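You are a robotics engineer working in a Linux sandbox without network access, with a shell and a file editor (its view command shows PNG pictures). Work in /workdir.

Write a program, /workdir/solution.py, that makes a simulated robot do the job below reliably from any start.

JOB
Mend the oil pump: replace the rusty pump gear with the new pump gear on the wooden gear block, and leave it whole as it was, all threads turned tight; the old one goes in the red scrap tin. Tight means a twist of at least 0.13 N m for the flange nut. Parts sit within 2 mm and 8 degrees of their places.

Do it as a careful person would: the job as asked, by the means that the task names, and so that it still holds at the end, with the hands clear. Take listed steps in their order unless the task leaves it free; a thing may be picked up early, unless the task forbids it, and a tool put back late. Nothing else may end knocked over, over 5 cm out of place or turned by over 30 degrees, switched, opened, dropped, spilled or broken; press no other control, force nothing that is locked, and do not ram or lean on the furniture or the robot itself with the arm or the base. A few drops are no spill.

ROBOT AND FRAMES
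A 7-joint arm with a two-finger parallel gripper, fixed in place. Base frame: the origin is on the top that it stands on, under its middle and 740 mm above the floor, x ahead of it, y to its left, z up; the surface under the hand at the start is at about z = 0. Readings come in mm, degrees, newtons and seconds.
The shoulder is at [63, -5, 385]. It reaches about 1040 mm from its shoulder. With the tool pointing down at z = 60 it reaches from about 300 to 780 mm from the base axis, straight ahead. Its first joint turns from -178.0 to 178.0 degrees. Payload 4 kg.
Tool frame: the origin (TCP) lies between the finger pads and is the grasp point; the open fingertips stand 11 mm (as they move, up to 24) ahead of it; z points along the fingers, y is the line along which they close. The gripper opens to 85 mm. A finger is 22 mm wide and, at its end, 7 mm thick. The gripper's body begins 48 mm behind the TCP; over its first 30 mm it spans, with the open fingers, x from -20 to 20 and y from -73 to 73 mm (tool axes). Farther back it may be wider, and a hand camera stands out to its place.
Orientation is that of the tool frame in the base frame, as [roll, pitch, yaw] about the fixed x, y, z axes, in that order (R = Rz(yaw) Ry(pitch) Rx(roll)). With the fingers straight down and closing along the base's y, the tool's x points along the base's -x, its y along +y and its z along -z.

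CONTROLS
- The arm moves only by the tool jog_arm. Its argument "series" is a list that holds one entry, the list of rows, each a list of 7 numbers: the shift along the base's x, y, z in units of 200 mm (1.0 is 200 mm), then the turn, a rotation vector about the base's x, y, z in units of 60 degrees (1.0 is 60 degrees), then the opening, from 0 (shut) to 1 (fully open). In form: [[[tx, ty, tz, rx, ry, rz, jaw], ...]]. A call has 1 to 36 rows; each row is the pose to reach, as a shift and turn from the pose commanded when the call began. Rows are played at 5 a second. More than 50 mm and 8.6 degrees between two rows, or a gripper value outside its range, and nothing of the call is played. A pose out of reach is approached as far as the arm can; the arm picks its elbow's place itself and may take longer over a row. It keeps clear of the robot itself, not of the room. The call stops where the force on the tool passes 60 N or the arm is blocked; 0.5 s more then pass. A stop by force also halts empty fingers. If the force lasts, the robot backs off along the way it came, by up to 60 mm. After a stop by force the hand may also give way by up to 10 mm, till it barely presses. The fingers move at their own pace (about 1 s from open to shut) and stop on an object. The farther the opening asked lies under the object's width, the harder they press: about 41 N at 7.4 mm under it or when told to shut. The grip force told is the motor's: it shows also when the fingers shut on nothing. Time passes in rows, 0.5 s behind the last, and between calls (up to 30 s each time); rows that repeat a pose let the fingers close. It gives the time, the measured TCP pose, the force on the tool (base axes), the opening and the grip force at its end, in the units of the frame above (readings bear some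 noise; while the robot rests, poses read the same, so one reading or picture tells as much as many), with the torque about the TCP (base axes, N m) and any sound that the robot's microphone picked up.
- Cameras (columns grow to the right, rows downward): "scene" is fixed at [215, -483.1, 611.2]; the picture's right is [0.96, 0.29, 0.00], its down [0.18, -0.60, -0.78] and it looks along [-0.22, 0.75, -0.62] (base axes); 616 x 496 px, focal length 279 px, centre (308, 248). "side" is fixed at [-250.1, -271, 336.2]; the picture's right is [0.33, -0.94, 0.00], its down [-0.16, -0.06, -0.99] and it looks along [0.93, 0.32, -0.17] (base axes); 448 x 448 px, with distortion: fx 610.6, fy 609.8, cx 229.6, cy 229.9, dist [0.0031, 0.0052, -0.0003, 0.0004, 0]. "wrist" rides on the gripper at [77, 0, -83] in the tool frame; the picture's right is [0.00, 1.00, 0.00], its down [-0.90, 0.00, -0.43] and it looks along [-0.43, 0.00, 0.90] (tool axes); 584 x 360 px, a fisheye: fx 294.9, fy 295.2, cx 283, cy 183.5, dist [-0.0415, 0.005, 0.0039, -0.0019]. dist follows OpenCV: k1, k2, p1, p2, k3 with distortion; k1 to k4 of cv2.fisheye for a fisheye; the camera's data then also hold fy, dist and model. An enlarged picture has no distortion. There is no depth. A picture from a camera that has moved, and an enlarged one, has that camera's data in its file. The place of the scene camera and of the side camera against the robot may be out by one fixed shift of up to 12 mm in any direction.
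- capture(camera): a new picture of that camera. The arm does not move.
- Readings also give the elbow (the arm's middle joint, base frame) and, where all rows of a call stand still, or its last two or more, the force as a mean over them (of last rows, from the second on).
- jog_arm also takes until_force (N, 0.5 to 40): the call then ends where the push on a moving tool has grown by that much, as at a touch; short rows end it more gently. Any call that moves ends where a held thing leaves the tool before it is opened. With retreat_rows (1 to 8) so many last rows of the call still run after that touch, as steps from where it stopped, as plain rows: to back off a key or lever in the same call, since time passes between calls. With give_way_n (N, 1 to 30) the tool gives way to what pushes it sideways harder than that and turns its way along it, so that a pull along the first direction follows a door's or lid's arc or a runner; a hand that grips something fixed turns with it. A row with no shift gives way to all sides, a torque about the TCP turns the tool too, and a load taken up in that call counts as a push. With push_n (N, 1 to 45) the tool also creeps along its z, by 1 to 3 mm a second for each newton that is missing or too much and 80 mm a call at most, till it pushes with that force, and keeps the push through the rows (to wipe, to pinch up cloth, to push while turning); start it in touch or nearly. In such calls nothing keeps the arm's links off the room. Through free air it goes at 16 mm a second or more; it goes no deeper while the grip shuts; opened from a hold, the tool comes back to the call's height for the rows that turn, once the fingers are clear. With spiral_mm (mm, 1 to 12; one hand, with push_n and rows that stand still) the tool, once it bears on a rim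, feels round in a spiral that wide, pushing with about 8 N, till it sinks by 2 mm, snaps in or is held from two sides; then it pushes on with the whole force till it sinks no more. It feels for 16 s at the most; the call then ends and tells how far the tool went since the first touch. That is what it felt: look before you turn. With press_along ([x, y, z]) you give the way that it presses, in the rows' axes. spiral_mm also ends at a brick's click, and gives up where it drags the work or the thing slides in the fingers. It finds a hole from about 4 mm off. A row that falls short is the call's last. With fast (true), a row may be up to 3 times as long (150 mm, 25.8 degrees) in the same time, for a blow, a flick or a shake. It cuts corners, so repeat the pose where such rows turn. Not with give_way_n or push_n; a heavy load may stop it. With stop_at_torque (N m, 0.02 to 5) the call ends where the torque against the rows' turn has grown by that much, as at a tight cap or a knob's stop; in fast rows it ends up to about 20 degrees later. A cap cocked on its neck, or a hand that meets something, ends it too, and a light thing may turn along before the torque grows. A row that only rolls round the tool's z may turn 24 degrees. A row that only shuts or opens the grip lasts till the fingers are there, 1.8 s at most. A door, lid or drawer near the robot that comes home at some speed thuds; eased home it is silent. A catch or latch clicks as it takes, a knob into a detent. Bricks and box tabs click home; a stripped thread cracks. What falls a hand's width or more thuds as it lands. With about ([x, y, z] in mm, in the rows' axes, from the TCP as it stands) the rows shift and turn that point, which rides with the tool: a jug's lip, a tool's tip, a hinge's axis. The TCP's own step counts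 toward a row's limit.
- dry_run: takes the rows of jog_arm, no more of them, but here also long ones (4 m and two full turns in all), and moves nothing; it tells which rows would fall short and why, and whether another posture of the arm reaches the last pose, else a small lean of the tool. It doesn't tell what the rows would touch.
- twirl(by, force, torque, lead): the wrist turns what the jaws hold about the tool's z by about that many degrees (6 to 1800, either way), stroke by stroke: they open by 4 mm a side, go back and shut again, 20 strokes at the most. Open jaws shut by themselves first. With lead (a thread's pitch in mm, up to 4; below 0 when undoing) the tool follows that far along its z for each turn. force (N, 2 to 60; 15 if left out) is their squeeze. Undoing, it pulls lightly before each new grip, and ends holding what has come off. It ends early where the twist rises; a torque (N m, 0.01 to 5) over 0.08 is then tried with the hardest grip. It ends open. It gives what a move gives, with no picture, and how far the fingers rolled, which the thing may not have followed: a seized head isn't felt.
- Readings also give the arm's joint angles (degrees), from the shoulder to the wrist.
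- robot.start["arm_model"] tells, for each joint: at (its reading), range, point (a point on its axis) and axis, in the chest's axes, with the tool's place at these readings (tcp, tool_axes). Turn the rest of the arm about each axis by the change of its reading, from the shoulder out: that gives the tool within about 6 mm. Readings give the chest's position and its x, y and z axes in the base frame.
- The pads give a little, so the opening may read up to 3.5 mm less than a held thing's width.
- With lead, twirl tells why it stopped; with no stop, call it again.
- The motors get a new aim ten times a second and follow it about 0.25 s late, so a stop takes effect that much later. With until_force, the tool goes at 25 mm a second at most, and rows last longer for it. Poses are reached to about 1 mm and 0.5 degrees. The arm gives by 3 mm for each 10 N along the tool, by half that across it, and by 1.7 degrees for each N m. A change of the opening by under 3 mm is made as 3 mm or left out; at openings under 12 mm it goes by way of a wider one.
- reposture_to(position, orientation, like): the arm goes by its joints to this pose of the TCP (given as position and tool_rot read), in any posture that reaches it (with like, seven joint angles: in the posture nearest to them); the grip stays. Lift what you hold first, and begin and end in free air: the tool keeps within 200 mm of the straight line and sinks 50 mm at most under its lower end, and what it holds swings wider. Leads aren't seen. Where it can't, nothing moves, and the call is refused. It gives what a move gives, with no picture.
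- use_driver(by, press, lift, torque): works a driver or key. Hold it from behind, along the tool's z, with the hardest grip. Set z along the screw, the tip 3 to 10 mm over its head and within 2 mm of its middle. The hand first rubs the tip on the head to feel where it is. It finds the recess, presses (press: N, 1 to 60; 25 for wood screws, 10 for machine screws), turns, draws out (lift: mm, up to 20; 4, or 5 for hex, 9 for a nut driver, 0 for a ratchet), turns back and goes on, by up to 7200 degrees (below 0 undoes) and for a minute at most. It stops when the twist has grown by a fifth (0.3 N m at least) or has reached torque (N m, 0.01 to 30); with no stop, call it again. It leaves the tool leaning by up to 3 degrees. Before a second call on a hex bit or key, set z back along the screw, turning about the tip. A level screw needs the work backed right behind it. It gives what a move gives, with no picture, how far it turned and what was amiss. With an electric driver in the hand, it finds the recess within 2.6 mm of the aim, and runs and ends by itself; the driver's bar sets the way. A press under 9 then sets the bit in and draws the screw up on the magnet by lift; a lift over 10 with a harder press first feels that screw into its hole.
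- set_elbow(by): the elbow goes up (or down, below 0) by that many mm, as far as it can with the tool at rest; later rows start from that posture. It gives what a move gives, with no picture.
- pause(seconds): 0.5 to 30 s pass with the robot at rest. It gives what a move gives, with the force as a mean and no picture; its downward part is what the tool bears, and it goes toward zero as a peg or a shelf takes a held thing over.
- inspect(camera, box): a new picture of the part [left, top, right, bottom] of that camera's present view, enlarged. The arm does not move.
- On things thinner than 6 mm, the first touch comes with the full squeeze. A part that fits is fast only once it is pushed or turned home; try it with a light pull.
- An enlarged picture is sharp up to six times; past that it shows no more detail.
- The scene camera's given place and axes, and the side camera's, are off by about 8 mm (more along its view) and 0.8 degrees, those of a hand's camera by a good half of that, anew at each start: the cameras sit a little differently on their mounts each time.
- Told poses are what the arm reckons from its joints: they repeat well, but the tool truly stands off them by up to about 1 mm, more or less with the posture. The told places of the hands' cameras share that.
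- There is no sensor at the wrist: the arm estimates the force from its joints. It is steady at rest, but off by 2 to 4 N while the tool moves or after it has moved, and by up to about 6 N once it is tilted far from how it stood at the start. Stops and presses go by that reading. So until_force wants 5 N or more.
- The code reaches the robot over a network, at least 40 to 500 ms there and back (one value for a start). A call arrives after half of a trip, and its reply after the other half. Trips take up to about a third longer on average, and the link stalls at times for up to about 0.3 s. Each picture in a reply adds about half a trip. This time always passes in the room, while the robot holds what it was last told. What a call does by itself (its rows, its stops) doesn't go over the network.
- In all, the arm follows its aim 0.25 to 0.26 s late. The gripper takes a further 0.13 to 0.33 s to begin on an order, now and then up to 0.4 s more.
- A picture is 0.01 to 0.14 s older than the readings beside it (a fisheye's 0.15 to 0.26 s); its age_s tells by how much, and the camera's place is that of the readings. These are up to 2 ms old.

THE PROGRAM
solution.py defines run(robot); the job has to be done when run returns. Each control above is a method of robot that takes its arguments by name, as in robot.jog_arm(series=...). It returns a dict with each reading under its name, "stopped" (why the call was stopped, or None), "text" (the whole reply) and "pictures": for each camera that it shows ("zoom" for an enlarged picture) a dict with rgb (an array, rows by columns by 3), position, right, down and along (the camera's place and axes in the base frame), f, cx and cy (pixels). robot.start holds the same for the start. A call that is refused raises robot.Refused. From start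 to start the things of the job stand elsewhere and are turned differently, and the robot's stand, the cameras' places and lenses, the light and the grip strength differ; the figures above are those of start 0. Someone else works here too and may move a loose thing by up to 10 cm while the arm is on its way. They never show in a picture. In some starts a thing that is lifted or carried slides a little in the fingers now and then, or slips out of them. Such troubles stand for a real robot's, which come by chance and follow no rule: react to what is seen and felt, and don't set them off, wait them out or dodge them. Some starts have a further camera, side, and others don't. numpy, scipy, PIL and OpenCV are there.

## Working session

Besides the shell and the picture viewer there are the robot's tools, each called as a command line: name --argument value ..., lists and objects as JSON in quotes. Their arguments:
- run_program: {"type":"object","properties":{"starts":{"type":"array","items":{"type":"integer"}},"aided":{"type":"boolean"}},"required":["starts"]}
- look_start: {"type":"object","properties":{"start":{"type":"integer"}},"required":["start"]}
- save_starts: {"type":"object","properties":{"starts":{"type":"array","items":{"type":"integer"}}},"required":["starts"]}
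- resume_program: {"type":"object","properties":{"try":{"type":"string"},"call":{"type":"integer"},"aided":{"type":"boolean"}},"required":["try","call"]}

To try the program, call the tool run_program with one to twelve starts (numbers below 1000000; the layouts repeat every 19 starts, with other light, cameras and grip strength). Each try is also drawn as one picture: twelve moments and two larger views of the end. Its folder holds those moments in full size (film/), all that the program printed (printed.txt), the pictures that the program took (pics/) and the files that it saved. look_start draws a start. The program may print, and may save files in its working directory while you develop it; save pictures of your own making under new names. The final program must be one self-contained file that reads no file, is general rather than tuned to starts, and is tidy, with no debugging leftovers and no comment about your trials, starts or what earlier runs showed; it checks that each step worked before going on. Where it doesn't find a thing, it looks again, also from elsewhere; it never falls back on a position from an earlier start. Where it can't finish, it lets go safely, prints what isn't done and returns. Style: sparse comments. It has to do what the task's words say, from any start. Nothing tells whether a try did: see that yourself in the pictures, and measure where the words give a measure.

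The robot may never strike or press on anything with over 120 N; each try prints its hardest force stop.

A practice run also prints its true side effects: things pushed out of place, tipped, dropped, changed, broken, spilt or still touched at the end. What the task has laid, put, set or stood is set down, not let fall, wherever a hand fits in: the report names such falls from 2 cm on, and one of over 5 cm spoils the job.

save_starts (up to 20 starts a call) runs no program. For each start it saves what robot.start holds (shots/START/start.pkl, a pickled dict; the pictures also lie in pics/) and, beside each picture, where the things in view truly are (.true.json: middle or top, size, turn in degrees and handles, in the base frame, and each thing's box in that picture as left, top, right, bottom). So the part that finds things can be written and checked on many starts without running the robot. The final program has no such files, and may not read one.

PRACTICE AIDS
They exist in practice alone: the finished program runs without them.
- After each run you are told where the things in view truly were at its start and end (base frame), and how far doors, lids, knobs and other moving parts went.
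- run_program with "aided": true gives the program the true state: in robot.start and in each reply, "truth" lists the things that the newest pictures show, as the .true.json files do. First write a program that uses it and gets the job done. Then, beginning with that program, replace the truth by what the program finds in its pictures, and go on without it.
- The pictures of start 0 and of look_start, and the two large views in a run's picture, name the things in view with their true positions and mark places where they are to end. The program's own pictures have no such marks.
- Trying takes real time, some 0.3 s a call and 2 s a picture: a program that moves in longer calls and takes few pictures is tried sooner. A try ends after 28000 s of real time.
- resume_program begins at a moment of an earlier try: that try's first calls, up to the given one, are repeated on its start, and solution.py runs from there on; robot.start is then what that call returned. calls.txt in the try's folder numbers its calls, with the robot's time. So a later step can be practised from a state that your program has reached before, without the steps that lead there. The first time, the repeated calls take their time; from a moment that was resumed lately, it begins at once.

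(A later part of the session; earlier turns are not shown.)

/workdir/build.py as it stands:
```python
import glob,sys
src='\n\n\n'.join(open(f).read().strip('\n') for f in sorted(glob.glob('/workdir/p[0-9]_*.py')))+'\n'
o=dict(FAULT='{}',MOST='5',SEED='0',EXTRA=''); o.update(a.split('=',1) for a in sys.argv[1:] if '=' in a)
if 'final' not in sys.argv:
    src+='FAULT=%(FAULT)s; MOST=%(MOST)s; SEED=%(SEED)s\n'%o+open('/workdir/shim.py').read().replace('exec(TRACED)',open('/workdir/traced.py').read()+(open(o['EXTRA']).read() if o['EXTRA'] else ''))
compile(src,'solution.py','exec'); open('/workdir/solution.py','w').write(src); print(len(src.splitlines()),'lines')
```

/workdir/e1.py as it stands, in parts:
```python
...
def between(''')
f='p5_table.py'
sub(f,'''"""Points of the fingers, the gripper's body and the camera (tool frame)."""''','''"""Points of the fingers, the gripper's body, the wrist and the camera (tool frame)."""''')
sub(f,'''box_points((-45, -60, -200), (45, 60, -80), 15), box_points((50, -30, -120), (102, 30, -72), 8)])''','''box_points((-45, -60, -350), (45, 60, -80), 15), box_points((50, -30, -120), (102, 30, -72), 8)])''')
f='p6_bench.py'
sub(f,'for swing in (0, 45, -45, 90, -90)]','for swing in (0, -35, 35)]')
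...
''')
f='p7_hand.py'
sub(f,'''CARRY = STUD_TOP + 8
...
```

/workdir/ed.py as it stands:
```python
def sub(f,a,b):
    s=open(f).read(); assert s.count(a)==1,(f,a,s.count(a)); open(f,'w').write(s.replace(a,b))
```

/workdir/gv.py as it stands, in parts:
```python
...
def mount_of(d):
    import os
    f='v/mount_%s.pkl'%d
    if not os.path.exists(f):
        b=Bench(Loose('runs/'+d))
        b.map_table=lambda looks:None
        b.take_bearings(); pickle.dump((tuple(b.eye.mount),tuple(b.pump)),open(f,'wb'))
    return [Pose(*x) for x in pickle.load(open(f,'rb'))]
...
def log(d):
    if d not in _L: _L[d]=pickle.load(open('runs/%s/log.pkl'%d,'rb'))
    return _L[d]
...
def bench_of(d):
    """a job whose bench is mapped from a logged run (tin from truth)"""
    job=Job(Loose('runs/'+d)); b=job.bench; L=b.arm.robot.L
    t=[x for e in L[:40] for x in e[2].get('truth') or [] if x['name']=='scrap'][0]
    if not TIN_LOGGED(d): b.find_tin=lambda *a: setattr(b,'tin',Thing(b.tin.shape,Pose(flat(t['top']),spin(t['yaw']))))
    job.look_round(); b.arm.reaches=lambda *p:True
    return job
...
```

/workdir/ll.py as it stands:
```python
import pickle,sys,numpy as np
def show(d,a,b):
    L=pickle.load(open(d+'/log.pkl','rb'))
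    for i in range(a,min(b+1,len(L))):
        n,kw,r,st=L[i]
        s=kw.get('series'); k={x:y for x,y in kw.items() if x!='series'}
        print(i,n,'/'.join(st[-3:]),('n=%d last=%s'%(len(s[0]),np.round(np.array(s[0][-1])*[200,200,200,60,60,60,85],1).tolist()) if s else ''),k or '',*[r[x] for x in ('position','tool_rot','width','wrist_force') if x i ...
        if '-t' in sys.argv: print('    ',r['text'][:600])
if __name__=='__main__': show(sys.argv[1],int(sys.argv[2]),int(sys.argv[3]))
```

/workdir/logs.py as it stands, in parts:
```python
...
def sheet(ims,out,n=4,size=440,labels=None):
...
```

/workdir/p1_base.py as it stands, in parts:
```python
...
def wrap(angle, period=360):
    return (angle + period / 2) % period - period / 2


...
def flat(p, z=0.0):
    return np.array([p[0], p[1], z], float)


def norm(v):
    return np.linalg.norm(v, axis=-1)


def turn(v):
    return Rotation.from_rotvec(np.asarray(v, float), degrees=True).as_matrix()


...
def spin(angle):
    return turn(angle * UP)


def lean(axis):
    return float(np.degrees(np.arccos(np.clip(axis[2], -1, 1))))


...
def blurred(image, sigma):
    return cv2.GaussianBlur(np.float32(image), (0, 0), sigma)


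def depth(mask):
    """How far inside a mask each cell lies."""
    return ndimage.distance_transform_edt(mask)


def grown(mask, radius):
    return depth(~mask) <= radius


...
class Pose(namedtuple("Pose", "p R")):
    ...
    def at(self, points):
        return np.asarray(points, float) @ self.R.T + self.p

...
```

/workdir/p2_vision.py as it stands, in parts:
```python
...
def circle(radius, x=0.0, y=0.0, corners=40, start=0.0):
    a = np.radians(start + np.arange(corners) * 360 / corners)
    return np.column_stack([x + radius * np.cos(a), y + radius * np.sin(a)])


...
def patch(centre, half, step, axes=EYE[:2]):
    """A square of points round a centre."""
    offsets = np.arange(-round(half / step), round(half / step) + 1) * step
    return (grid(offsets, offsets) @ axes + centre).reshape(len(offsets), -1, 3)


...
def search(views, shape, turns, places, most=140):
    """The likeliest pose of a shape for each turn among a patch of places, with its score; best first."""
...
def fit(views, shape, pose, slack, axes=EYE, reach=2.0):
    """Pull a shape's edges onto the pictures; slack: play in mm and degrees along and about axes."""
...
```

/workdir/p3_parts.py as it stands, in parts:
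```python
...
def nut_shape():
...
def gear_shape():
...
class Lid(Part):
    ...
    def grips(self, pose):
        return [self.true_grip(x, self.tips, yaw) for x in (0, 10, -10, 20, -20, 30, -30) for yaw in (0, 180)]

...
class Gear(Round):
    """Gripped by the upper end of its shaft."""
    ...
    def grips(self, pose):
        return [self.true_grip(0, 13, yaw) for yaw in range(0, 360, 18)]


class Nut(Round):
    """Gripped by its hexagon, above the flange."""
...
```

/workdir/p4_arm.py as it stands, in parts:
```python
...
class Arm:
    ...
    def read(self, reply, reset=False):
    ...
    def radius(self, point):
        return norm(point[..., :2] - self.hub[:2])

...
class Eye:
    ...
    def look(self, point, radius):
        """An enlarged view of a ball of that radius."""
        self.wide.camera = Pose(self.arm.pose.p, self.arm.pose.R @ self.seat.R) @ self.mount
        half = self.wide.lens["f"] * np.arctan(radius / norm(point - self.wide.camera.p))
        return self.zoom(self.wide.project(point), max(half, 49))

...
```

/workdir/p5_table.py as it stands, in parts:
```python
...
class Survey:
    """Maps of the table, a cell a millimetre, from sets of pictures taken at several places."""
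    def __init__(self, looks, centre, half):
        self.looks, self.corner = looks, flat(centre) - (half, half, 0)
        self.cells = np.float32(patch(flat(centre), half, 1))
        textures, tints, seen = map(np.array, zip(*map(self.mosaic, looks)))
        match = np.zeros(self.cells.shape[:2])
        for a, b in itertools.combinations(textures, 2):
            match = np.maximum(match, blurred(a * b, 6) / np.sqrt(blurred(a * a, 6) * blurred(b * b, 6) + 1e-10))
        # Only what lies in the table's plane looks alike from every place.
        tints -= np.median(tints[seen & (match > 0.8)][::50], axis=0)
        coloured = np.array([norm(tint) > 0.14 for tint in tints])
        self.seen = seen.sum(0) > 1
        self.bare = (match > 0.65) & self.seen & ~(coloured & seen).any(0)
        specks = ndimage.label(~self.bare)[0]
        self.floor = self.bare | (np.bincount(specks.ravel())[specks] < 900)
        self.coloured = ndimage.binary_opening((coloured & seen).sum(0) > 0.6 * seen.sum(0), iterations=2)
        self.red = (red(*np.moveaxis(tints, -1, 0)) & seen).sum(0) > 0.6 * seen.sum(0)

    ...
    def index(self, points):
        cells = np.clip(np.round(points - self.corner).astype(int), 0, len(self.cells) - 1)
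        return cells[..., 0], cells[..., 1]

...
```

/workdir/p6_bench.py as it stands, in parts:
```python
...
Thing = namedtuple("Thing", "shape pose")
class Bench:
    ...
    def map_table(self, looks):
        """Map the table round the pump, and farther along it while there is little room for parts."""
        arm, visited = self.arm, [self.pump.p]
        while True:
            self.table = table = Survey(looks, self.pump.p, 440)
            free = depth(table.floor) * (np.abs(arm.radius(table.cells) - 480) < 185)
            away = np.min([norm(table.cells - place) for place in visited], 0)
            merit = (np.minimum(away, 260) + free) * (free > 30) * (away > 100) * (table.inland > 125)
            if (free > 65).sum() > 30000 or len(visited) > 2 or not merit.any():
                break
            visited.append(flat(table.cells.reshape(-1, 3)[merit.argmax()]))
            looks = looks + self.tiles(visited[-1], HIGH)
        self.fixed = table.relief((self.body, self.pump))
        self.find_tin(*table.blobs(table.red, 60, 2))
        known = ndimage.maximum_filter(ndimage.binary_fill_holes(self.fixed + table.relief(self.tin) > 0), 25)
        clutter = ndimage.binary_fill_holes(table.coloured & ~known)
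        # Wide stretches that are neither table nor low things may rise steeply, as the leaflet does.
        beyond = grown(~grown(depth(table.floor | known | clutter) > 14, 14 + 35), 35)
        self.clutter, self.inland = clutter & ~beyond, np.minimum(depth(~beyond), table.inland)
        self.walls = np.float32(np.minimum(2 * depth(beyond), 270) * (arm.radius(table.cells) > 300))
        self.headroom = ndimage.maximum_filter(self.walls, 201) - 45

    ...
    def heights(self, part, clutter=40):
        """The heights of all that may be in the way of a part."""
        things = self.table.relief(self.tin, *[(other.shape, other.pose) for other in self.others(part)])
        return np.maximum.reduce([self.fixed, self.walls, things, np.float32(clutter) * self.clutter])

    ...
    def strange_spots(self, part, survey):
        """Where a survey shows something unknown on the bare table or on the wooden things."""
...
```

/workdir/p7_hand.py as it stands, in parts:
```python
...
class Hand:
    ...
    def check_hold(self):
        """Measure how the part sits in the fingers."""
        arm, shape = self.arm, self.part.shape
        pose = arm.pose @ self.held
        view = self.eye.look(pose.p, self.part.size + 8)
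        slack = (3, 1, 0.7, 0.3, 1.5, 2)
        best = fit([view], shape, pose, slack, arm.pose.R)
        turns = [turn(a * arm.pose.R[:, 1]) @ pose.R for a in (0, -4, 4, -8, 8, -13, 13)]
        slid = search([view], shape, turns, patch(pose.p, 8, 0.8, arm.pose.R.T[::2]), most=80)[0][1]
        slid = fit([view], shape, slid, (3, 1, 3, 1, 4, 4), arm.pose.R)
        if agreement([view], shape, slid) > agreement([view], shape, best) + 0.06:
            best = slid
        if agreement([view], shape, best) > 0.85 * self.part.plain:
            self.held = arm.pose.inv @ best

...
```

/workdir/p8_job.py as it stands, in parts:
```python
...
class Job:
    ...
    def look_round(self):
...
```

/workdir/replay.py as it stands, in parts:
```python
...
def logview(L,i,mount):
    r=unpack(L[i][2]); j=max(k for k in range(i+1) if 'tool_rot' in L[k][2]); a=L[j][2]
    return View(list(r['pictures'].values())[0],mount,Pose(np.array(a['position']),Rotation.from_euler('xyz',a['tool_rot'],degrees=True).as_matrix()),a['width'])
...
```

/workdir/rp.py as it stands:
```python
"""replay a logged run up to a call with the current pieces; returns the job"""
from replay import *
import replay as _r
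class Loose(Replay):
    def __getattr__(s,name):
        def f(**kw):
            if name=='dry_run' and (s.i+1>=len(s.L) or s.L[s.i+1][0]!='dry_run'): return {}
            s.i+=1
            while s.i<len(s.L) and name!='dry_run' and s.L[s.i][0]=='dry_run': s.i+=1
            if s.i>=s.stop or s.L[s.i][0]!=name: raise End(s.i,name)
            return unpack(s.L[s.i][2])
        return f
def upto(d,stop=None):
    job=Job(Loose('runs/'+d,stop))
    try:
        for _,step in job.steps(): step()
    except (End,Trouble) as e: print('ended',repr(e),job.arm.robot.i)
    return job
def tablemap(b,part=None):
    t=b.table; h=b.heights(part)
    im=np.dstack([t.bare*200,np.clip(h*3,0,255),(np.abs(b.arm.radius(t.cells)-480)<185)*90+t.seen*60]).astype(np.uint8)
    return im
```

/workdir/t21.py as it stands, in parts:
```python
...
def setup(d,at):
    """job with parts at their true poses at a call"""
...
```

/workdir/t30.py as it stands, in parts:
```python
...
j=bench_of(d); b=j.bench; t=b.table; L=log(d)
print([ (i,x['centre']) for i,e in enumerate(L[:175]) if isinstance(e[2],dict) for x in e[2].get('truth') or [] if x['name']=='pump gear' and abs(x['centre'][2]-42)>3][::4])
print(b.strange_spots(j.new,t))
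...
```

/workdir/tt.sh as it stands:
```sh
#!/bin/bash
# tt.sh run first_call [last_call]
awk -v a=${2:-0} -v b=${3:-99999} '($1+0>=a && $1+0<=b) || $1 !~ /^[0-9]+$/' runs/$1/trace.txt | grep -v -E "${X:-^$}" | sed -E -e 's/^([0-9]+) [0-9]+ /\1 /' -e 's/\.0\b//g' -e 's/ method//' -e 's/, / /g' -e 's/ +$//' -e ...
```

View /workdir/v/a.png

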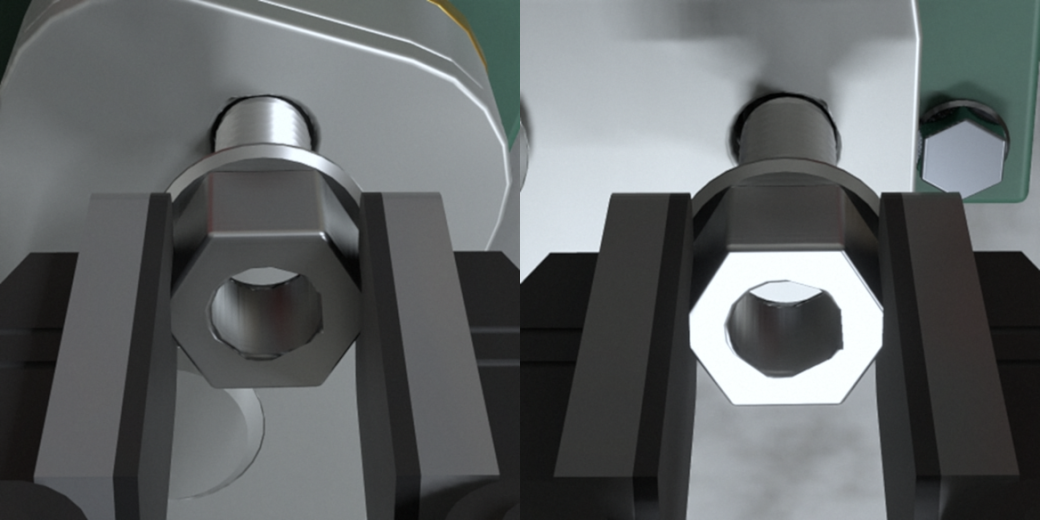

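```bash
cd /workdir && python - <<'E'
from ed import sub
sub('p7_hand.py','''        arm, shape = self.arm, self.part.shape
        pose = arm.pose @ self.held
        view = self.eye.look(pose.p, self.part.size + 8)
        slack = (3, 1, 0.7, 0.3, 1.5, 2)
        best = fit([view], shape, pose, slack, arm.pose.R)
        turns = [turn(a * arm.pose.R[:, 1]) @ pose.R for a in (0, -4, 4, -8, 8, -13, 13)]
        slid = search([view], shape, turns, patch(pose.p, 8, 0.8, arm.pose.R.T[::2]), most=80)[0][1]
        slid = fit([view], shape, slid, (3, 1, 3, 1, 4, 4), arm.pose.R)
''','''        arm, shape, size = self.arm, self.part.shape, self.part.size
        pose, (x, y, z) = arm.pose @ self.held, arm.pose.R.T
        view = self.eye.look(pose.p, size + 8)
        best = fit([view], shape, pose, (3, 1, 0.7, 0.3, 1.5, 2), arm.pose.R)
        # A small part hardly shows its distance, so a slide is taken to be along the fingers.
        turns, places = [turn(a * y) @ pose.R for a in (0, -4, 4, -8, 8, -13, 13)], patch(pose.p, 8, 0.8, (z, x * (size / 73) ** 1.5))
        slid = fit([view], shape, search([view], shape, turns, places, most=80)[0][1], (size / 50, 1, 3, 1, 4, 4), arm.pose.R)
''')
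E
cat replay.py | head -50; cat > t33.py <<'E'
"""check_hold offline on logged pictures"""
from gv import *
import glob,sys
class A: pass
for d in sys.argv[1:]:
    L=log(d); T=open('runs/%s/trace.txt'%d).read().split('\n'); j=Job(Loose('runs/'+d)); h=j.hand; last=None
    mount=mount_of(d)[0]
    parts={'nut':Nut('n',nut_shape(),None,None),'gear':Gear('g',gear_shape(),None,None)}
    for i,l in enumerate(T):
        m=re.search(r'^(\d+) \d+ +check_hold \[(\S+), (\S+), (\S+)\] lean (\S+) yaw (\S+) (.*)',l)
        if not m: continue
        k=int(m[1]); r=[e[2] for e in L[:k] if isinstance(e[2],dict) and 'width' in e[2]][-1]
        if r['width']>30: continue
        part=parts['nut' if r['width']>15 else 'gear']; j.arm.read(r)
        yaw=float(m[6]); held=min((g.tool.inv for g in part.grips(None)),key=lambda p:abs(wrap(p.yaw-yaw)))
        h.part,h.held=part,held; v=logview(L,k,mount); j.eye.look=lambda *a:v; h.check_hold()
        nx=[t for t in T[i+1:i+3] if '!' in t][:1]
        print(d,k,part.name,'old',m[2],m[3],m[4],m[5],'new',h.held.p.round(1),round(lean(-h.held.axis),1),re.sub(r'.*!.*?\[','[',nx[0])[:22] if nx else '')
E
python build.py >/dev/null; timeout 550 python t33.py 025_start53 028_start67 028_start61 028_start68
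```

```text
"""offline: feed a logged run's replies to the program"""
import glob,pickle,sys,cv2,numpy as np
from logs import sheet
np.set_printoptions(suppress=True,precision=2,linewidth=200)
for f in sorted(glob.glob('/workdir/p[0-9]_*.py')): exec(compile(open(f).read(),f,'exec'))
def unpack(r):
    r=dict(r)
    if r.get('pictures'): r['pictures']={k:dict(v,rgb=cv2.imdecode(v['rgb'],1)) for k,v in r['pictures'].items()}
    return r
class End(BaseException): pass
class Replay:
    Refused=KeyError
    def __init__(s,d,stop=None): s.L=pickle.load(open(d+'/log.pkl','rb')); s.start=unpack(s.L[0][2]); s.i=0; s.stop=stop or len(s.L)
    def __getattr__(s,name):
        def f(**kw):
            s.i+=1
            if s.i>=s.stop or s.L[s.i][0]!=name: raise End(s.i,name)
            return unpack(s.L[s.i][2])
        return f
def logview(L,i,mount):
    r=unpack(L[i][2]); j=max(k for k in range(i+1) if 'tool_rot' in L[k][2]); a=L[j][2]
    return View(list(r['pictures'].values())[0],mount,Pose(np.array(a['position']),Rotation.from_euler('xyz',a['tool_rot'],degrees=True).as_matrix()),a['width'])
def truth(L,i,name):
    for k in range(i,-1,-1):
        c=[t for t in L[k][2].get('truth') or [] if name in t['name']]
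        if c: return c
def draw(v,*sp):
    im=v.rgb.copy()
    for shape,pose in sp:
        _,px,_=v.outline(shape,pose)
        for u,ok in zip(px,v.shows(px)): cv2.circle(im,tuple((u*16).clip(-1e5,1e5).astype(int).tolist()),12,(0,255,0) if ok else (255,0,0),-1,shift=4)
    return im
025_start53 253 g old -0.1 -0.2 37.4 0.24 new [-0.1 -0.2 37.4] 0.2 [239.9, 512.4, 80.2] w
025_start53 299 n old -5.5 -0.3 38.3 4.42 new [-0.6 -0.2 32.6] 0.3 [241.8, 587.5, 124.5] 
025_start53 356 n old -6.9 -0.4 36.9 4.82 new [-0.4 -0.1 28.8] 0.4 [240.3, 589.4, 123.2] 
025_start53 397 n old -0.4 -0.1 28.1 0.94 new [-0.4 -0.1 28.1] 0.9 [240.4, 585.4, 118.1] 
025_start53 401 n old -0.6 -0.2 28.0 1.57 new [-0.5 -0.2 28.1] 1.0 [239.6, 585.3, 103.2] 
025_start53 451 n old -0.7 -0.2 28.7 0.37 new [-0.7 -0.2 28.7] 0.4 [240.2, 474.2, 113.8] 
028_start67 209 g old 0.4 0.1 37.0 0.40 new [ 0.4  0.1 37. ] 0.4 [104.6, 372.6, 79.2] w
028_start67 270 n old -5.0 -0.0 36.7 3.70 new [-0.6 -0.  31.8] 0.3 [133.2, 403.1, 121.8] 
028_start67 313 n old -0.0 0.0 28.9 0.19 new [-0.   0.  28.9] 0.2 [131.1, 400.3, 114.4] 
028_start67 389 n old -0.6 -0.0 28.6 0.29 new [-0.6 -0.  28.6] 0.3 [51.4, 322.8, 120.6] w
028_start67 393 n old -0.8 0.0 29.0 1.33 new [-0.6  0.  28.6] 1.0 [51.8, 321.6, 113.4] w
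028_start61 324 g old 0.6 -0.2 37.1 0.17 new [ 0.6 -0.2 37.1] 0.2 [239.8, 513.1, 97.4] w
028_start61 328 g old -0.9 -0.2 36.4 5.42 new [-0.7 -0.2 36.1] 5.5 [239.4, 507.7, 99.0] w
028_start61 378 n old 0.2 -0.2 28.6 0.22 new [ 0.2 -0.2 28.6] 0.2 [239.8, 585.4, 113.7] 
028_start61 479 n old -0.7 -0.1 28.9 0.63 new [-0.7 -0.1 28.9] 0.6 [240.4, 474.6, 114.9] 
028_start68 242 g old 0.4 0.1 37.2 0.29 new [ 0.4  0.1 37.2] 0.3 [286.5, 189.1, 79.5] w
028_start68 288 n old -0.1 -0.0 28.7 0.43 new [-0.1 -0.  28.7] 0.4 [325.5, 189.6, 114.1] 
028_start68 338 n old 0.1 -0.0 28.8 0.24 new [ 0.1 -0.  28.8] 0.2 [213.8, 189.3, 113.7] 
```

```bash
cd /workdir && X='guesses' W=170 bash tt.sh 025_start53 385 412; python ll.py runs/025_start53 397 406; echo; X='guesses|confirm' W=170 bash tt.sh 028_start71 160
```

```text
385  tiles [240.2 585.4 90] 220.00
389  examine P(234.6 701.7 16.1 y14 l3) True P(234 701.4 14.5 y14.1 l2) true(233 702 22 y-165 l0) 0.68
390  choose_grip T(233.3 700.6 42.8 y104 l2) True w17 o32
392  confirm True P(233.7 700.9 14.5 y15.8 l2) true(233 702 22 y-165 l0) 0.65
395  insert P(240.2 585.4 85 y12.6 l0) 12 3
397  check_hold [-0.4 -0.1 28.1] lean 0.94 yaw 89.88 0.58 0.58 0.58
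399  ! touch  [240.4 585.4 118.1] w17.1
401  check_hold [-0.6 -0.2 28] lean 1.57 yaw 90.05 0.60 0.60 0.60
407  read_nut True P(240.2 585.4 85.2 y12 l0) true(240 586 91 y-167 l0) 0.65
397 inspect check_hold/look/zoom  {'camera': 'wrist', 'box': [231, 175, 329, 273]}  
398 jog_arm insert/fly/play n=2 last=[0.1, -0.1, -0.1, 1.0, 0.2, -0.1, 0.0]  [240.4, 585.2, 125.1] [-179.9, -0.9, 102.6] 17.1 [-0.1, 0.2, -0.4]  
399 jog_arm insert/feel/play n=2 last=[-0.0, 0.0, -15.5, 0.0, -0.0, -0.0, 0.0] {'until_force': 8} [240.4, 585.4, 118.1] [-180.0, -1.0, 102.6] 17.1 [0.3, -1.9, 1.4] stopped in row 2: the force on the tool changed by as much as was asked; the commanded pos 
400 jog_arm insert/fly/play n=2 last=[0.0, 0.0, 7.0, 0.0, 0.0, 0.0, 0.0]  [240.3, 585.4, 123.9] [-179.8, -0.9, 102.6] 17.1 [-0.4, -0.1, -0.5]  
401 inspect check_hold/look/zoom  {'camera': 'wrist', 'box': [231, 175, 329, 273]}  
402 jog_arm insert/fly/play n=2 last=[0.0, -0.2, 0.3, 0.6, 0.1, 0.0, 0.0]  [240.4, 585.4, 125.3] [-179.8, -1.4, 102.6] 17.1 [1.1, 0.2, 0.0]  
403 jog_arm insert/feel/play n=2 last=[-0.0, -0.1, -15.6, 0.1, -0.0, 0.0, 0.0] {'until_force': 8} [240.2, 584.0, 111.6] [179.9, -1.7, 102.6] 16.8 [-0.3, -2.0, 5.6]  
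404 jog_arm let_go/grip/play n=1 last=[0.0, 0.0, 0.0, 0.0, 0.0, 0.0, 30.0]  [240.2, 584.0, 111.5] [179.9, -1.8, 102.6] 29.9 [0.0, 0.6, 1.3]  
405 jog_arm let_go/fly/play n=3 last=[0.2, -0.9, 35.0, 0.0, 0.0, 0.0, 30.0]  [240.9, 584.1, 144.3] [179.9, -1.8, 102.5] 29.9 [0.8, 0.3, -0.3]  
406 jog_arm travel/fly/play n=2 last=[-0.5, 1.1, -9.4, -1.6, -0.3, 0.1, 85.0]  [240.4, 585.5, 135.2] [-179.9, 0.0, 102.5] 85.3 [0.9, -1.6, 0.1]  

165  ! touch  [420.3 -99.8 20.7] w56.0
167  set_down P(419.8 -99.7 2.5 y-0.2 l0) 9 -> True
169 read_gears P(647.8 -239.7 42 y-0.1 l0) 0.69 -0.01 P(611.8 -239.6 42 y17.8 l0) 0.59 0.76 0.69 0.59
169 transfer rusty gear
170  choose_grip T(611.8 -239.6 79.3 y-18 l0) True w13 o28
176  FAULT row 6 of 14 T(612 -240.1 165.3 y-18 l0)
176  lose rusty gear
178  hunt rusty gear [587.5 -268.5 38]
180  see_tin True P(479.8 -357.7 0 y0 l0)
184  examine P(587.5 -268.5 38 y14.3 l0) True P(612.1 -239.7 58 y23.1 l34) true(612 -240 58 y-157 l34) 0.45
185  choose_grip T(596.8 -225.1 88.7 y1 l34) True w13 o28
191  FAULT row 5 of 13 T(596.7 -225.3 165.3 y1 l34)
191  lose rusty gear
193  hunt rusty gear [593.3 -262.9 72.6]
195  see_tin True P(479.8 -357.7 0 y0 l0)
199  examine P(593.3 -262.9 72.6 y19.8 l29) True P(612.9 -240.5 56.8 y27 l40) true(613 -241 57 y-154 l39) 0.43
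200  choose_grip T(625.8 -235.3 94.7 y23 l15) False w11 o26
205  right rusty gear
209  ! touch  [708 -64.5 65.4] w12.8
211  set_down P(719.8 -69.7 28 y-20.5 l0) 60 -> True
211  hunt rusty gear [719.8 -69.7 28]
215  examine P(719.8 -69.7 28 y-20.5 l0) True P(719 -70 27.7 y-21.3 l1) true(719 -70 28 y159 l0) 0.51
216  choose_grip T(718.6 -70.1 65 y-3 l1) True w13 o28
222  ! the held thing left the tool  [718 -69.9 155.2] w0.0
222  lose rusty gear
224  hunt rusty gear [718.5 -69.7 28.1]
228  examine P(718.5 -69.7 28.1 y-21.6 l1) False P(718.5 -69.7 28.1 y-21.6 l1) true(734 -125 20 y-134 l90) 0.00
243  tiles [718.5 -69.7 28.1] 220.00
247  examine P(733.3 -124.6 19.5 y-135.1 l90) True P(733.9 -124.6 20.3 y-130.3 l91) true(734 -125 20 y-134 l90) 0.51
248  choose_grip T(707.7 -99 33.4 y-44 l45) False w12 o27
253  right rusty gear
255  ! the held thing left the tool  [710.7 -80.6 124.6] w0.0
255  set_down raised Slipped()
255  right raised Slipped()
255  lose rusty gear
257  hunt rusty gear [719.7 -69.8 28]
261  examine P(719.7 -69.8 28 y69.5 l0) False P(719.7 -69.8 28 y69.5 l0)  0.00
276  tiles [719.7 -69.8 28] 220.00
280  examine P(521.8 -288.1 37.8 y10.7 l41) False P(719.7 -69.8 28 y69.5 l0)  0.00
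295  tiles [629.8 -239.7 -0] 330.00
310  tiles [539.7 18.3 0] 330.00
325  tiles [382.3 -355.7 0] 330.00
325  hunt raised Trouble('the rusty gear was not found')
325 transfer raised Trouble('the rusty gear was not found')
```

```bash
cd /workdir && grep -E '^(276|295|310|325) ' runs/028_start71/trace.txt | cut -c1-170; cat > t34.py <<'E'
from t21 import *
d='028_start71'; j,T=setup(d,170); b=j.bench; L=log(d); m=mount_of(d)[0]
def looks(end):
    ii=[i for i in range(end-15,end+1) if L[i][2].get('pictures')][-12:]
    return [[logview(L,i,m) for i in ii[k:k+4]] for k in (0,4,8)]
ims=[]
for end,c,half in ((276,(719.7,-69.8),230),(310,(539.7,18.3),320)):
    s=Survey(looks(end),flat(c),half); print([x[0][:2].round() for x in b.strange_spots(j.rusty,s)])
    hh=b.heights(j.rusty)[b.table.index(s.cells)]
    im=np.ascontiguousarray(np.dstack([s.bare*200,np.clip(hh*3,0,255),s.seen*90]).astype(np.uint8)); i=s.index(np.array([786,91,0])); cv2.circle(im,(int(i[1]),int(i[0])),28,(0,255,255),2)
    ims.append(cv2.resize(im[::-1,::-1],(520,520)))
cv2.imwrite('v/a.png',np.hstack(ims))
E
python t34.py
```

```text
276 548   tiles [719.7, -69.8, 28.0] 220.00
276 548   guesses 5 60 0.23 P(527.1 -328.9 37.9 y-170.6 l47) 0.00 P(484.3 -188.2 25.5 y-161.8 l95) 0.00 P(611.2 -40.0 35.5 y-160.8 l94) 0.23
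276 548   guesses 9 60 0.20 P(715.4 -206.9 23.9 y104.7 l96) 0.00 P(578.7 -64.4 37.8 y-175.1 l84) 0.00 P(581.4 -21.4 16.2 y-166.4 l94) 0.20
276 548   guesses 5 414 0.29 P(521.8 -288.1 37.8 y10.7 l41) 0.00 P(484.3 -188.2 25.4 y2.9 l85) 0.00 P(662.6 -44.1 28.6 y-37.2 l72) 0.29
295 625   tiles [629.8, -239.7, -0.0] 330.00
295 625   guesses 5 60 0.00 P(487.9 19.8 12.9 y173.4 l53) 0.00 P(646.2 -351.7 44.7 y-118.5 l85) 0.00 P(749.2 -368.1 19.9 y100.5 l88) 0.00
295 625   guesses 9 60 0.19 P(711.1 -226.9 57.7 y-83.5 l94) 0.00 P(567.2 -70.9 34.7 y126.6 l100) 0.00 P(662.1 -245.5 89.3 y108.3 l94) 0.19
295 625   guesses 5 414 0.00 P(481.1 20.3 19.3 y40.4 l59) 0.00 P(647.0 -349.8 48.5 y94.4 l94) 0.00 P(750.0 -350.6 2.4 y29.4 l81) 0.00
295 625   guesses 9 414 0.20 P(709.8 -230.3 59.5 y93.4 l91) 0.00 P(581.8 -55.7 32.8 y-45.1 l83) 0.00 P(625.3 -223.6 76.8 y-2.6 l15) 0.20
310 665   tiles [539.7, 18.3, 0.0] 330.00
310 665   guesses 5 60 0.23 P(445.8 -304.4 23.8 y-76.6 l52) 0.10 P(764.9 75.2 59.5 y-110.1 l90) 0.00 P(744.6 -56.5 19.8 y-147.1 l93) 0.23
310 665   guesses 17 60 0.17 P(709.3 -191.9 29.1 y31.7 l63) 0.12 P(758.2 96.8 63.8 y-167.0 l91) 0.12 P(678.7 -190.0 26.7 y-55.8 l53) 0.17
310 665   guesses 5 414 0.14 P(767.9 75.7 56.9 y46.5 l78) 0.00 P(793.1 -13.4 43.0 y27.2 l56) 0.00 P(299.7 113.3 18.6 y3.2 l91) 0.14
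310 665   guesses 17 414 0.21 P(699.2 -189.3 24.2 y-1.4 l64) 0.15 P(626.1 -185.6 31.6 y-0.3 l60) 0.13 P(767.8 76.1 57.9 y41.5 l79) 0.21
325 704   tiles [382.3, -355.7, 0.0] 330.00
325 704   guesses 5 60 0.00 P(672.9 -306.9 20.4 y125.8 l54) 0.00 P(100.4 -361.9 198.4 y-169.1 l94) 0.00 P(191.9 -537.1 197.6 y-139.3 l92) 0.00
325 704   guesses 20 60 0.00 P(572.3 -73.1 17.5 y112.8 l45) 0.00 P(562.1 -17.7 17.3 y128.6 l46) 0.00 P(624.5 -246.2 68.9 y-154.7 l88) 0.00
325 704   guesses 5 414 0.00 P(656.9 -310.9 29.8 y11.3 l80) 0.00 P(104.1 -360.6 199.0 y0.4 l99) 0.00 P(193.9 -535.9 196.7 y32.7 l88) 0.00
325 704   guesses 20 414 0.00 P(614.4 -74.7 18.2 y20.7 l48) 0.00 P(576.3 -15.6 15.2 y0.2 l46) 0.00 P(623.7 -246.5 70.2 y34.8 l93) 0.00
325 704  hunt raised Trouble('the rusty gear was not found')
325 704 transfer raised Trouble('the rusty gear was not found')
[array([ 490., -156.], dtype=float32), array([ 516., -300.], dtype=float32), array([640., -18.], dtype=float32), array([ 518., -244.], dtype=float32), array([566., -18.], dtype=float32)]
[array([765., -39.], dtype=float32), array([287., 138.], dtype=float32), array([ 463., -263.], dtype=float32), array([ 604., -106.], dtype=float32), array([739.,  65.], dtype=float32)]
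```

View /workdir/v/a.png

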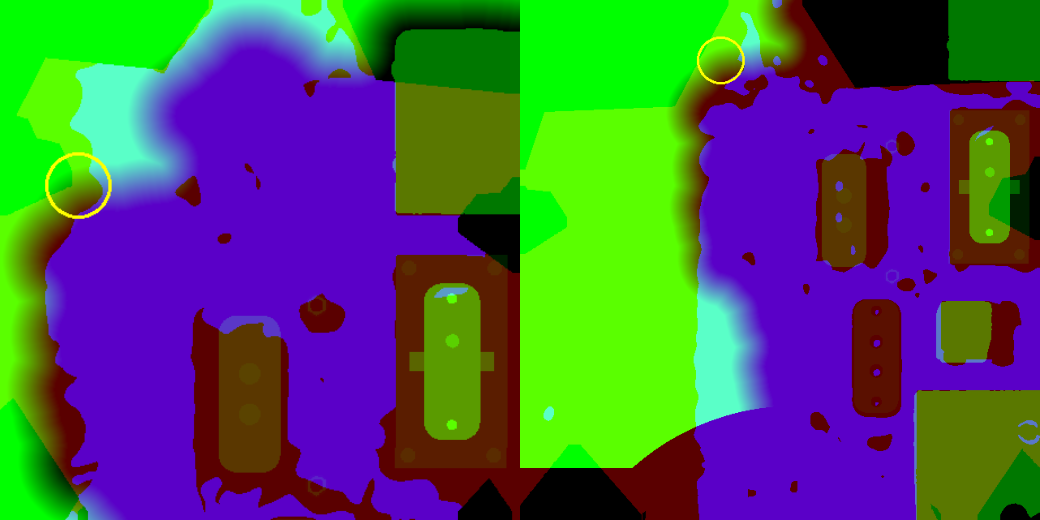

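```bash
cd /workdir && cat > t35.py <<'E'
"""floor map with the leaflet's true foot"""
from gv import *
import sys
ims=[]
for d in sys.argv[1:]:
    j=bench_of(d); b=j.bench; t=b.table; L=log(d)
    lf=[x for e in L[:60] if isinstance(e[2],dict) for x in e[2].get('truth') or [] if x['name']=='oil pump leaflet'][0]; print({k:lf[k] for k in lf if k not in('box',)})
    im=np.ascontiguousarray(np.dstack([t.floor*200,np.clip(b.heights(j.new)*3,0,255),t.seen*90]).astype(np.uint8))
    P=Pose(flat(lf['centre']),spin(lf['yaw'])); s=np.array(lf['size'])/2
    c=np.array(t.index(P.at([(x*s[0],y*s[1],0) for x,y in((-1,-1),(1,-1),(1,1),(-1,1))]))).T[:,::-1]
    cv2.polylines(im,[np.ascontiguousarray(c,np.int32)],True,(0,0,255),2)
    for m in re.finditer(r'set_down P\((\S+) (\S+) ',open('runs/%s/trace.txt'%d).read()):
        i=t.index(np.array([float(m[1]),float(m[2]),0])); cv2.circle(im,(int(i[1]),int(i[0])),5,(255,255,255),-1)
    ims.append(cv2.resize(im[::-1,::-1],(520,520),interpolation=cv2.INTER_AREA))
cv2.imwrite('v/a.png',np.hstack(ims))
E
python t35.py 028_start74 028_start68 025_start56
```

```text
{'name': 'oil pump leaflet', 'centre': [280.0, 542.0, 133.0], 'size': [420.0, 193.0, 265.0], 'yaw': -4.0, 'tilt': 0, 'foot_top_z': [0.0, 265.0]}
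{'name': 'oil pump leaflet', 'centre': [371.0, 490.0, 133.0], 'size': [420.0, 193.0, 265.0], 'yaw': -7.0, 'tilt': 0, 'foot_top_z': [0.0, 265.0]}
{'name': 'oil pump leaflet', 'centre': [238.0, 458.0, 133.0], 'size': [420.0, 193.0, 265.0], 'yaw': 1.0, 'tilt': 0, 'foot_top_z': [0.0, 265.0]}
```

View /workdir/v/a.png

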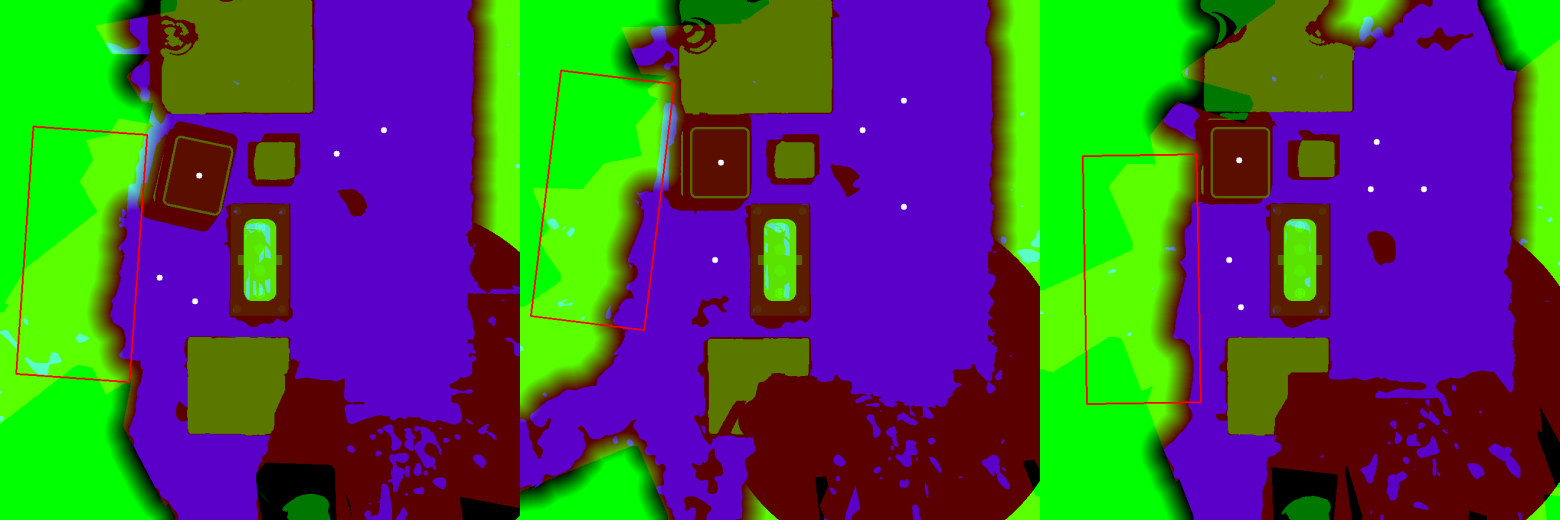

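```bash
cd /workdir && python - <<'E'
from ed import sub
sub('p5_table.py','''        match = np.zeros(self.cells.shape[:2])
        for a, b in itertools.combinations(textures, 2):
            match = np.maximum(match, blurred(a * b, 6) / np.sqrt(blurred(a * a, 6) * blurred(b * b, 6) + 1e-10))
        # Only what lies in the table's plane looks alike from every place.
        tints -= np.median(tints[seen & (match > 0.8)][::50], axis=0)
        coloured = np.array([norm(tint) > 0.14 for tint in tints])
        self.seen = seen.sum(0) > 1
        self.bare = (match > 0.65) & self.seen & ~(coloured & seen).any(0)
''','''        # Only what lies in the table's plane looks alike from every place.
        votes, pairs = np.zeros(self.cells.shape[:2]), seen.sum(0) * (seen.sum(0) - 1) / 2
        for (a, in_a), (b, in_b) in itertools.combinations(zip(textures, seen), 2):
            votes += in_a & in_b & (blurred(a * b, 6) > 0.65 * np.sqrt(blurred(a * a, 6) * blurred(b * b, 6) + 1e-10))
        self.seen, level = pairs > 0, votes > 0.3 * pairs
        tints -= np.median(tints[seen & level][::50], axis=0)
        coloured = np.array([norm(tint) > 0.14 for tint in tints])
        self.bare = level & ~(coloured & seen).any(0)
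''')
E
cat > t35.py <<'E'
"""floor map with the leaflet's true foot"""
from gv import *
import sys
ims=[]
for d in sys.argv[1:]:
    L=log(d); m,pump=mount_of(d); j=Job(Loose('runs/'+d)); b=j.bench; b.pump=pump; b.eye.mount=m
    end=int(re.search(r'^(\d+) \d+ +map_table',open('runs/%s/trace.txt'%d).read(),re.M)[1])
    ii=[i for i in range(end) if L[i][2].get('pictures') and 'tiles' in L[i][3]]
    looks=[[logview(L,i,m) for i in ii[k:k+4]] for k in range(0,len(ii),4)]
    TT={x['name']:x for e in L[:end+1][::-1] if isinstance(e[2],dict) for x in e[2].get('truth') or [] if x['name']!='pump gear' or abs(x['centre'][2]-42)>3}
    b.find_tin=lambda *a: setattr(b,'tin',Thing(b.tin.shape,Pose(flat(TT['scrap']['top']),spin(TT['scrap']['yaw']))))
    b.tiles=lambda *a:[]; b.take_bearings=lambda:b.map_table(looks); b.hunt=lambda *a:print('HUNT')
    j.look_round(); t=b.table; lf=TT['oil pump leaflet']
    free=depth(t.floor)*(np.abs(b.arm.radius(t.cells)-480)<185)
    print(d,len(looks),'room',(free>65).sum(),'gear err %.0f'%norm(j.new.pose.p-TT['pump gear']['centre']),flush=True)
    im=np.ascontiguousarray(np.dstack([t.floor*200,np.clip(b.heights(j.new)*3,0,255),t.seen*90]).astype(np.uint8))
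    P=Pose(flat(lf['centre']),spin(lf['yaw'])); s=np.array(lf['size'])/2
    c=np.array(t.index(P.at([(x*s[0],y*s[1],0) for x,y in((-1,-1),(1,-1),(1,1),(-1,1))]))).T[:,::-1]
    cv2.polylines(im,[np.ascontiguousarray(c,np.int32)],True,(0,0,255),2)
    i=t.index(np.array(TT['pump gear']['centre'])); cv2.circle(im,(int(i[1]),int(i[0])),21,(255,255,255),2)
    ims.append(cv2.resize(im[::-1,::-1],(400,400),interpolation=cv2.INTER_AREA))
sheet([i[...,::-1] for i in ims],'v/a.png',4,400)
E
timeout 580 python t35.py 028_start74 028_start68 025_start56 025_start55 028_start71 028_start73 028_start67 028_start70; grep -h map_table runs/028_start{74,68}/trace.txt runs/025_start5{6,5}/trace.txt runs/028_start{71,73,67,70}/trace.txt
```

```text
028_start74 9 room 39174 gear err 0
028_start68 9 room 3704 gear err 1
025_start56 6 room 14588 gear err 0
025_start55 9 room 2603 gear err 3
028_start71 3 room 36710 gear err 1
HUNT
028_start73 6 room 5677 gear err 524
HUNT
028_start67 6 room 16562 gear err 288
028_start70 6 room 17329 gear err 0
61 72 map_table 9 47390
61 99 map_table 9 45729
46 71 map_table 6 32894
61 83 map_table 9 22637
31 42 map_table 3 37199
46 79 map_table 6 31122
46 64 map_table 6 47079
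46 68 map_table 6 42236
```

View /workdir/v/a.png

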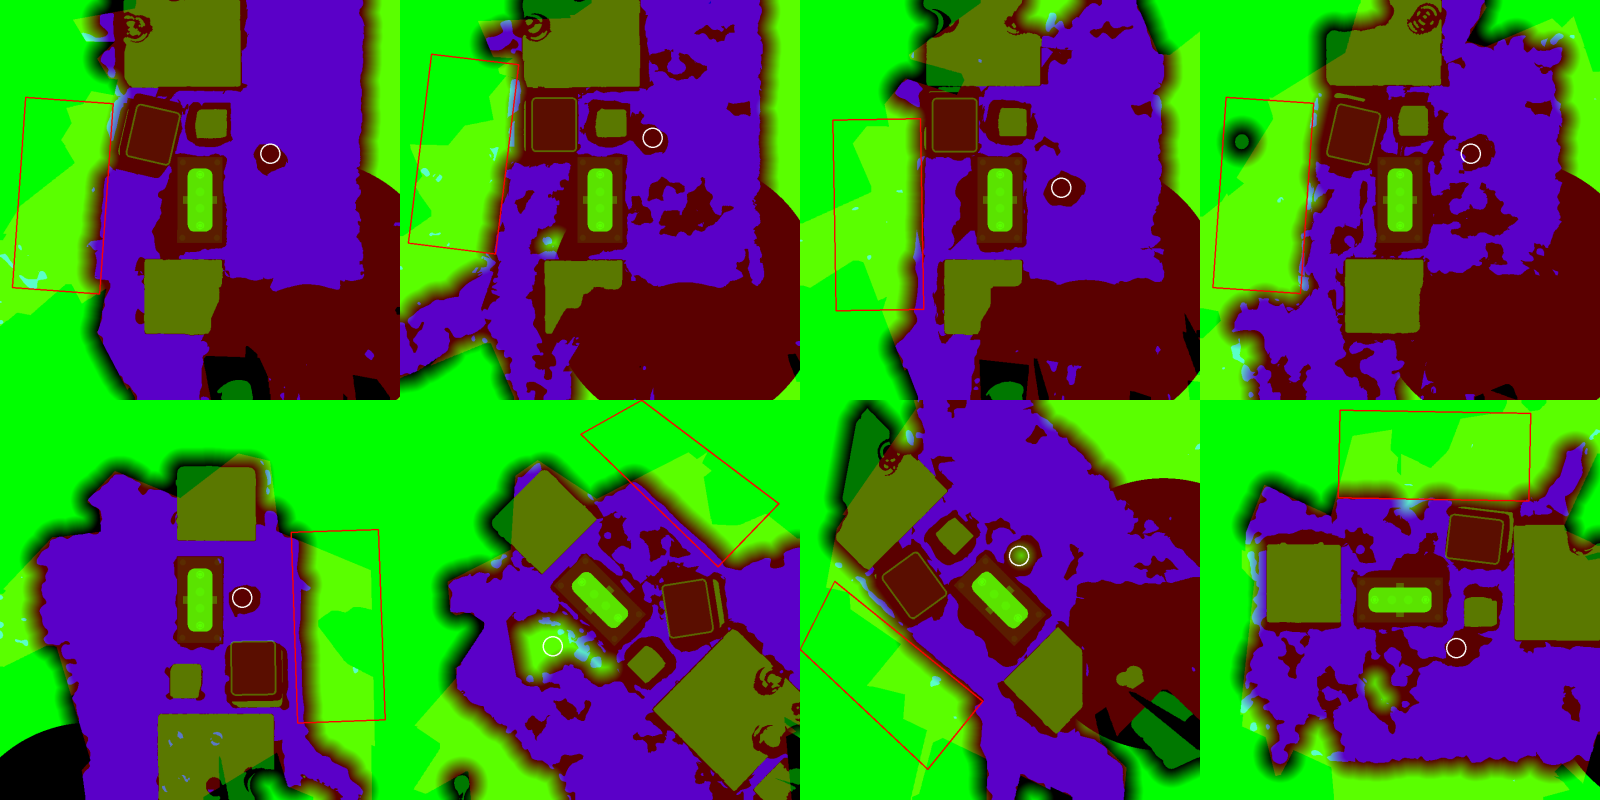

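```bash
cd /workdir && python - <<'E'
from ed import sub
sub('p5_table.py','votes > 0.3 * pairs','votes > 0.11 * pairs')
sub('p6_bench.py','''beyond = grown(~grown(depth(table.floor | known | clutter) > 14, 14 + 35), 35)''','''beyond = grown(~ndimage.binary_fill_holes(grown(depth(table.floor | known | clutter) > 14, 14 + 35)), 35)''')
E
timeout 580 python t35.py 028_start74 028_start68 025_start56 025_start55 028_start71 028_start73 028_start67 028_start70
```

```text
028_start74 9 room 45602 gear err 0
028_start68 9 room 33561 gear err 1
025_start56 6 room 31282 gear err 0
025_start55 9 room 7662 gear err 3
028_start71 3 room 36710 gear err 1
028_start73 6 room 27933 gear err 2
028_start67 6 room 36765 gear err 1
028_start70 6 room 27953 gear err 0
```

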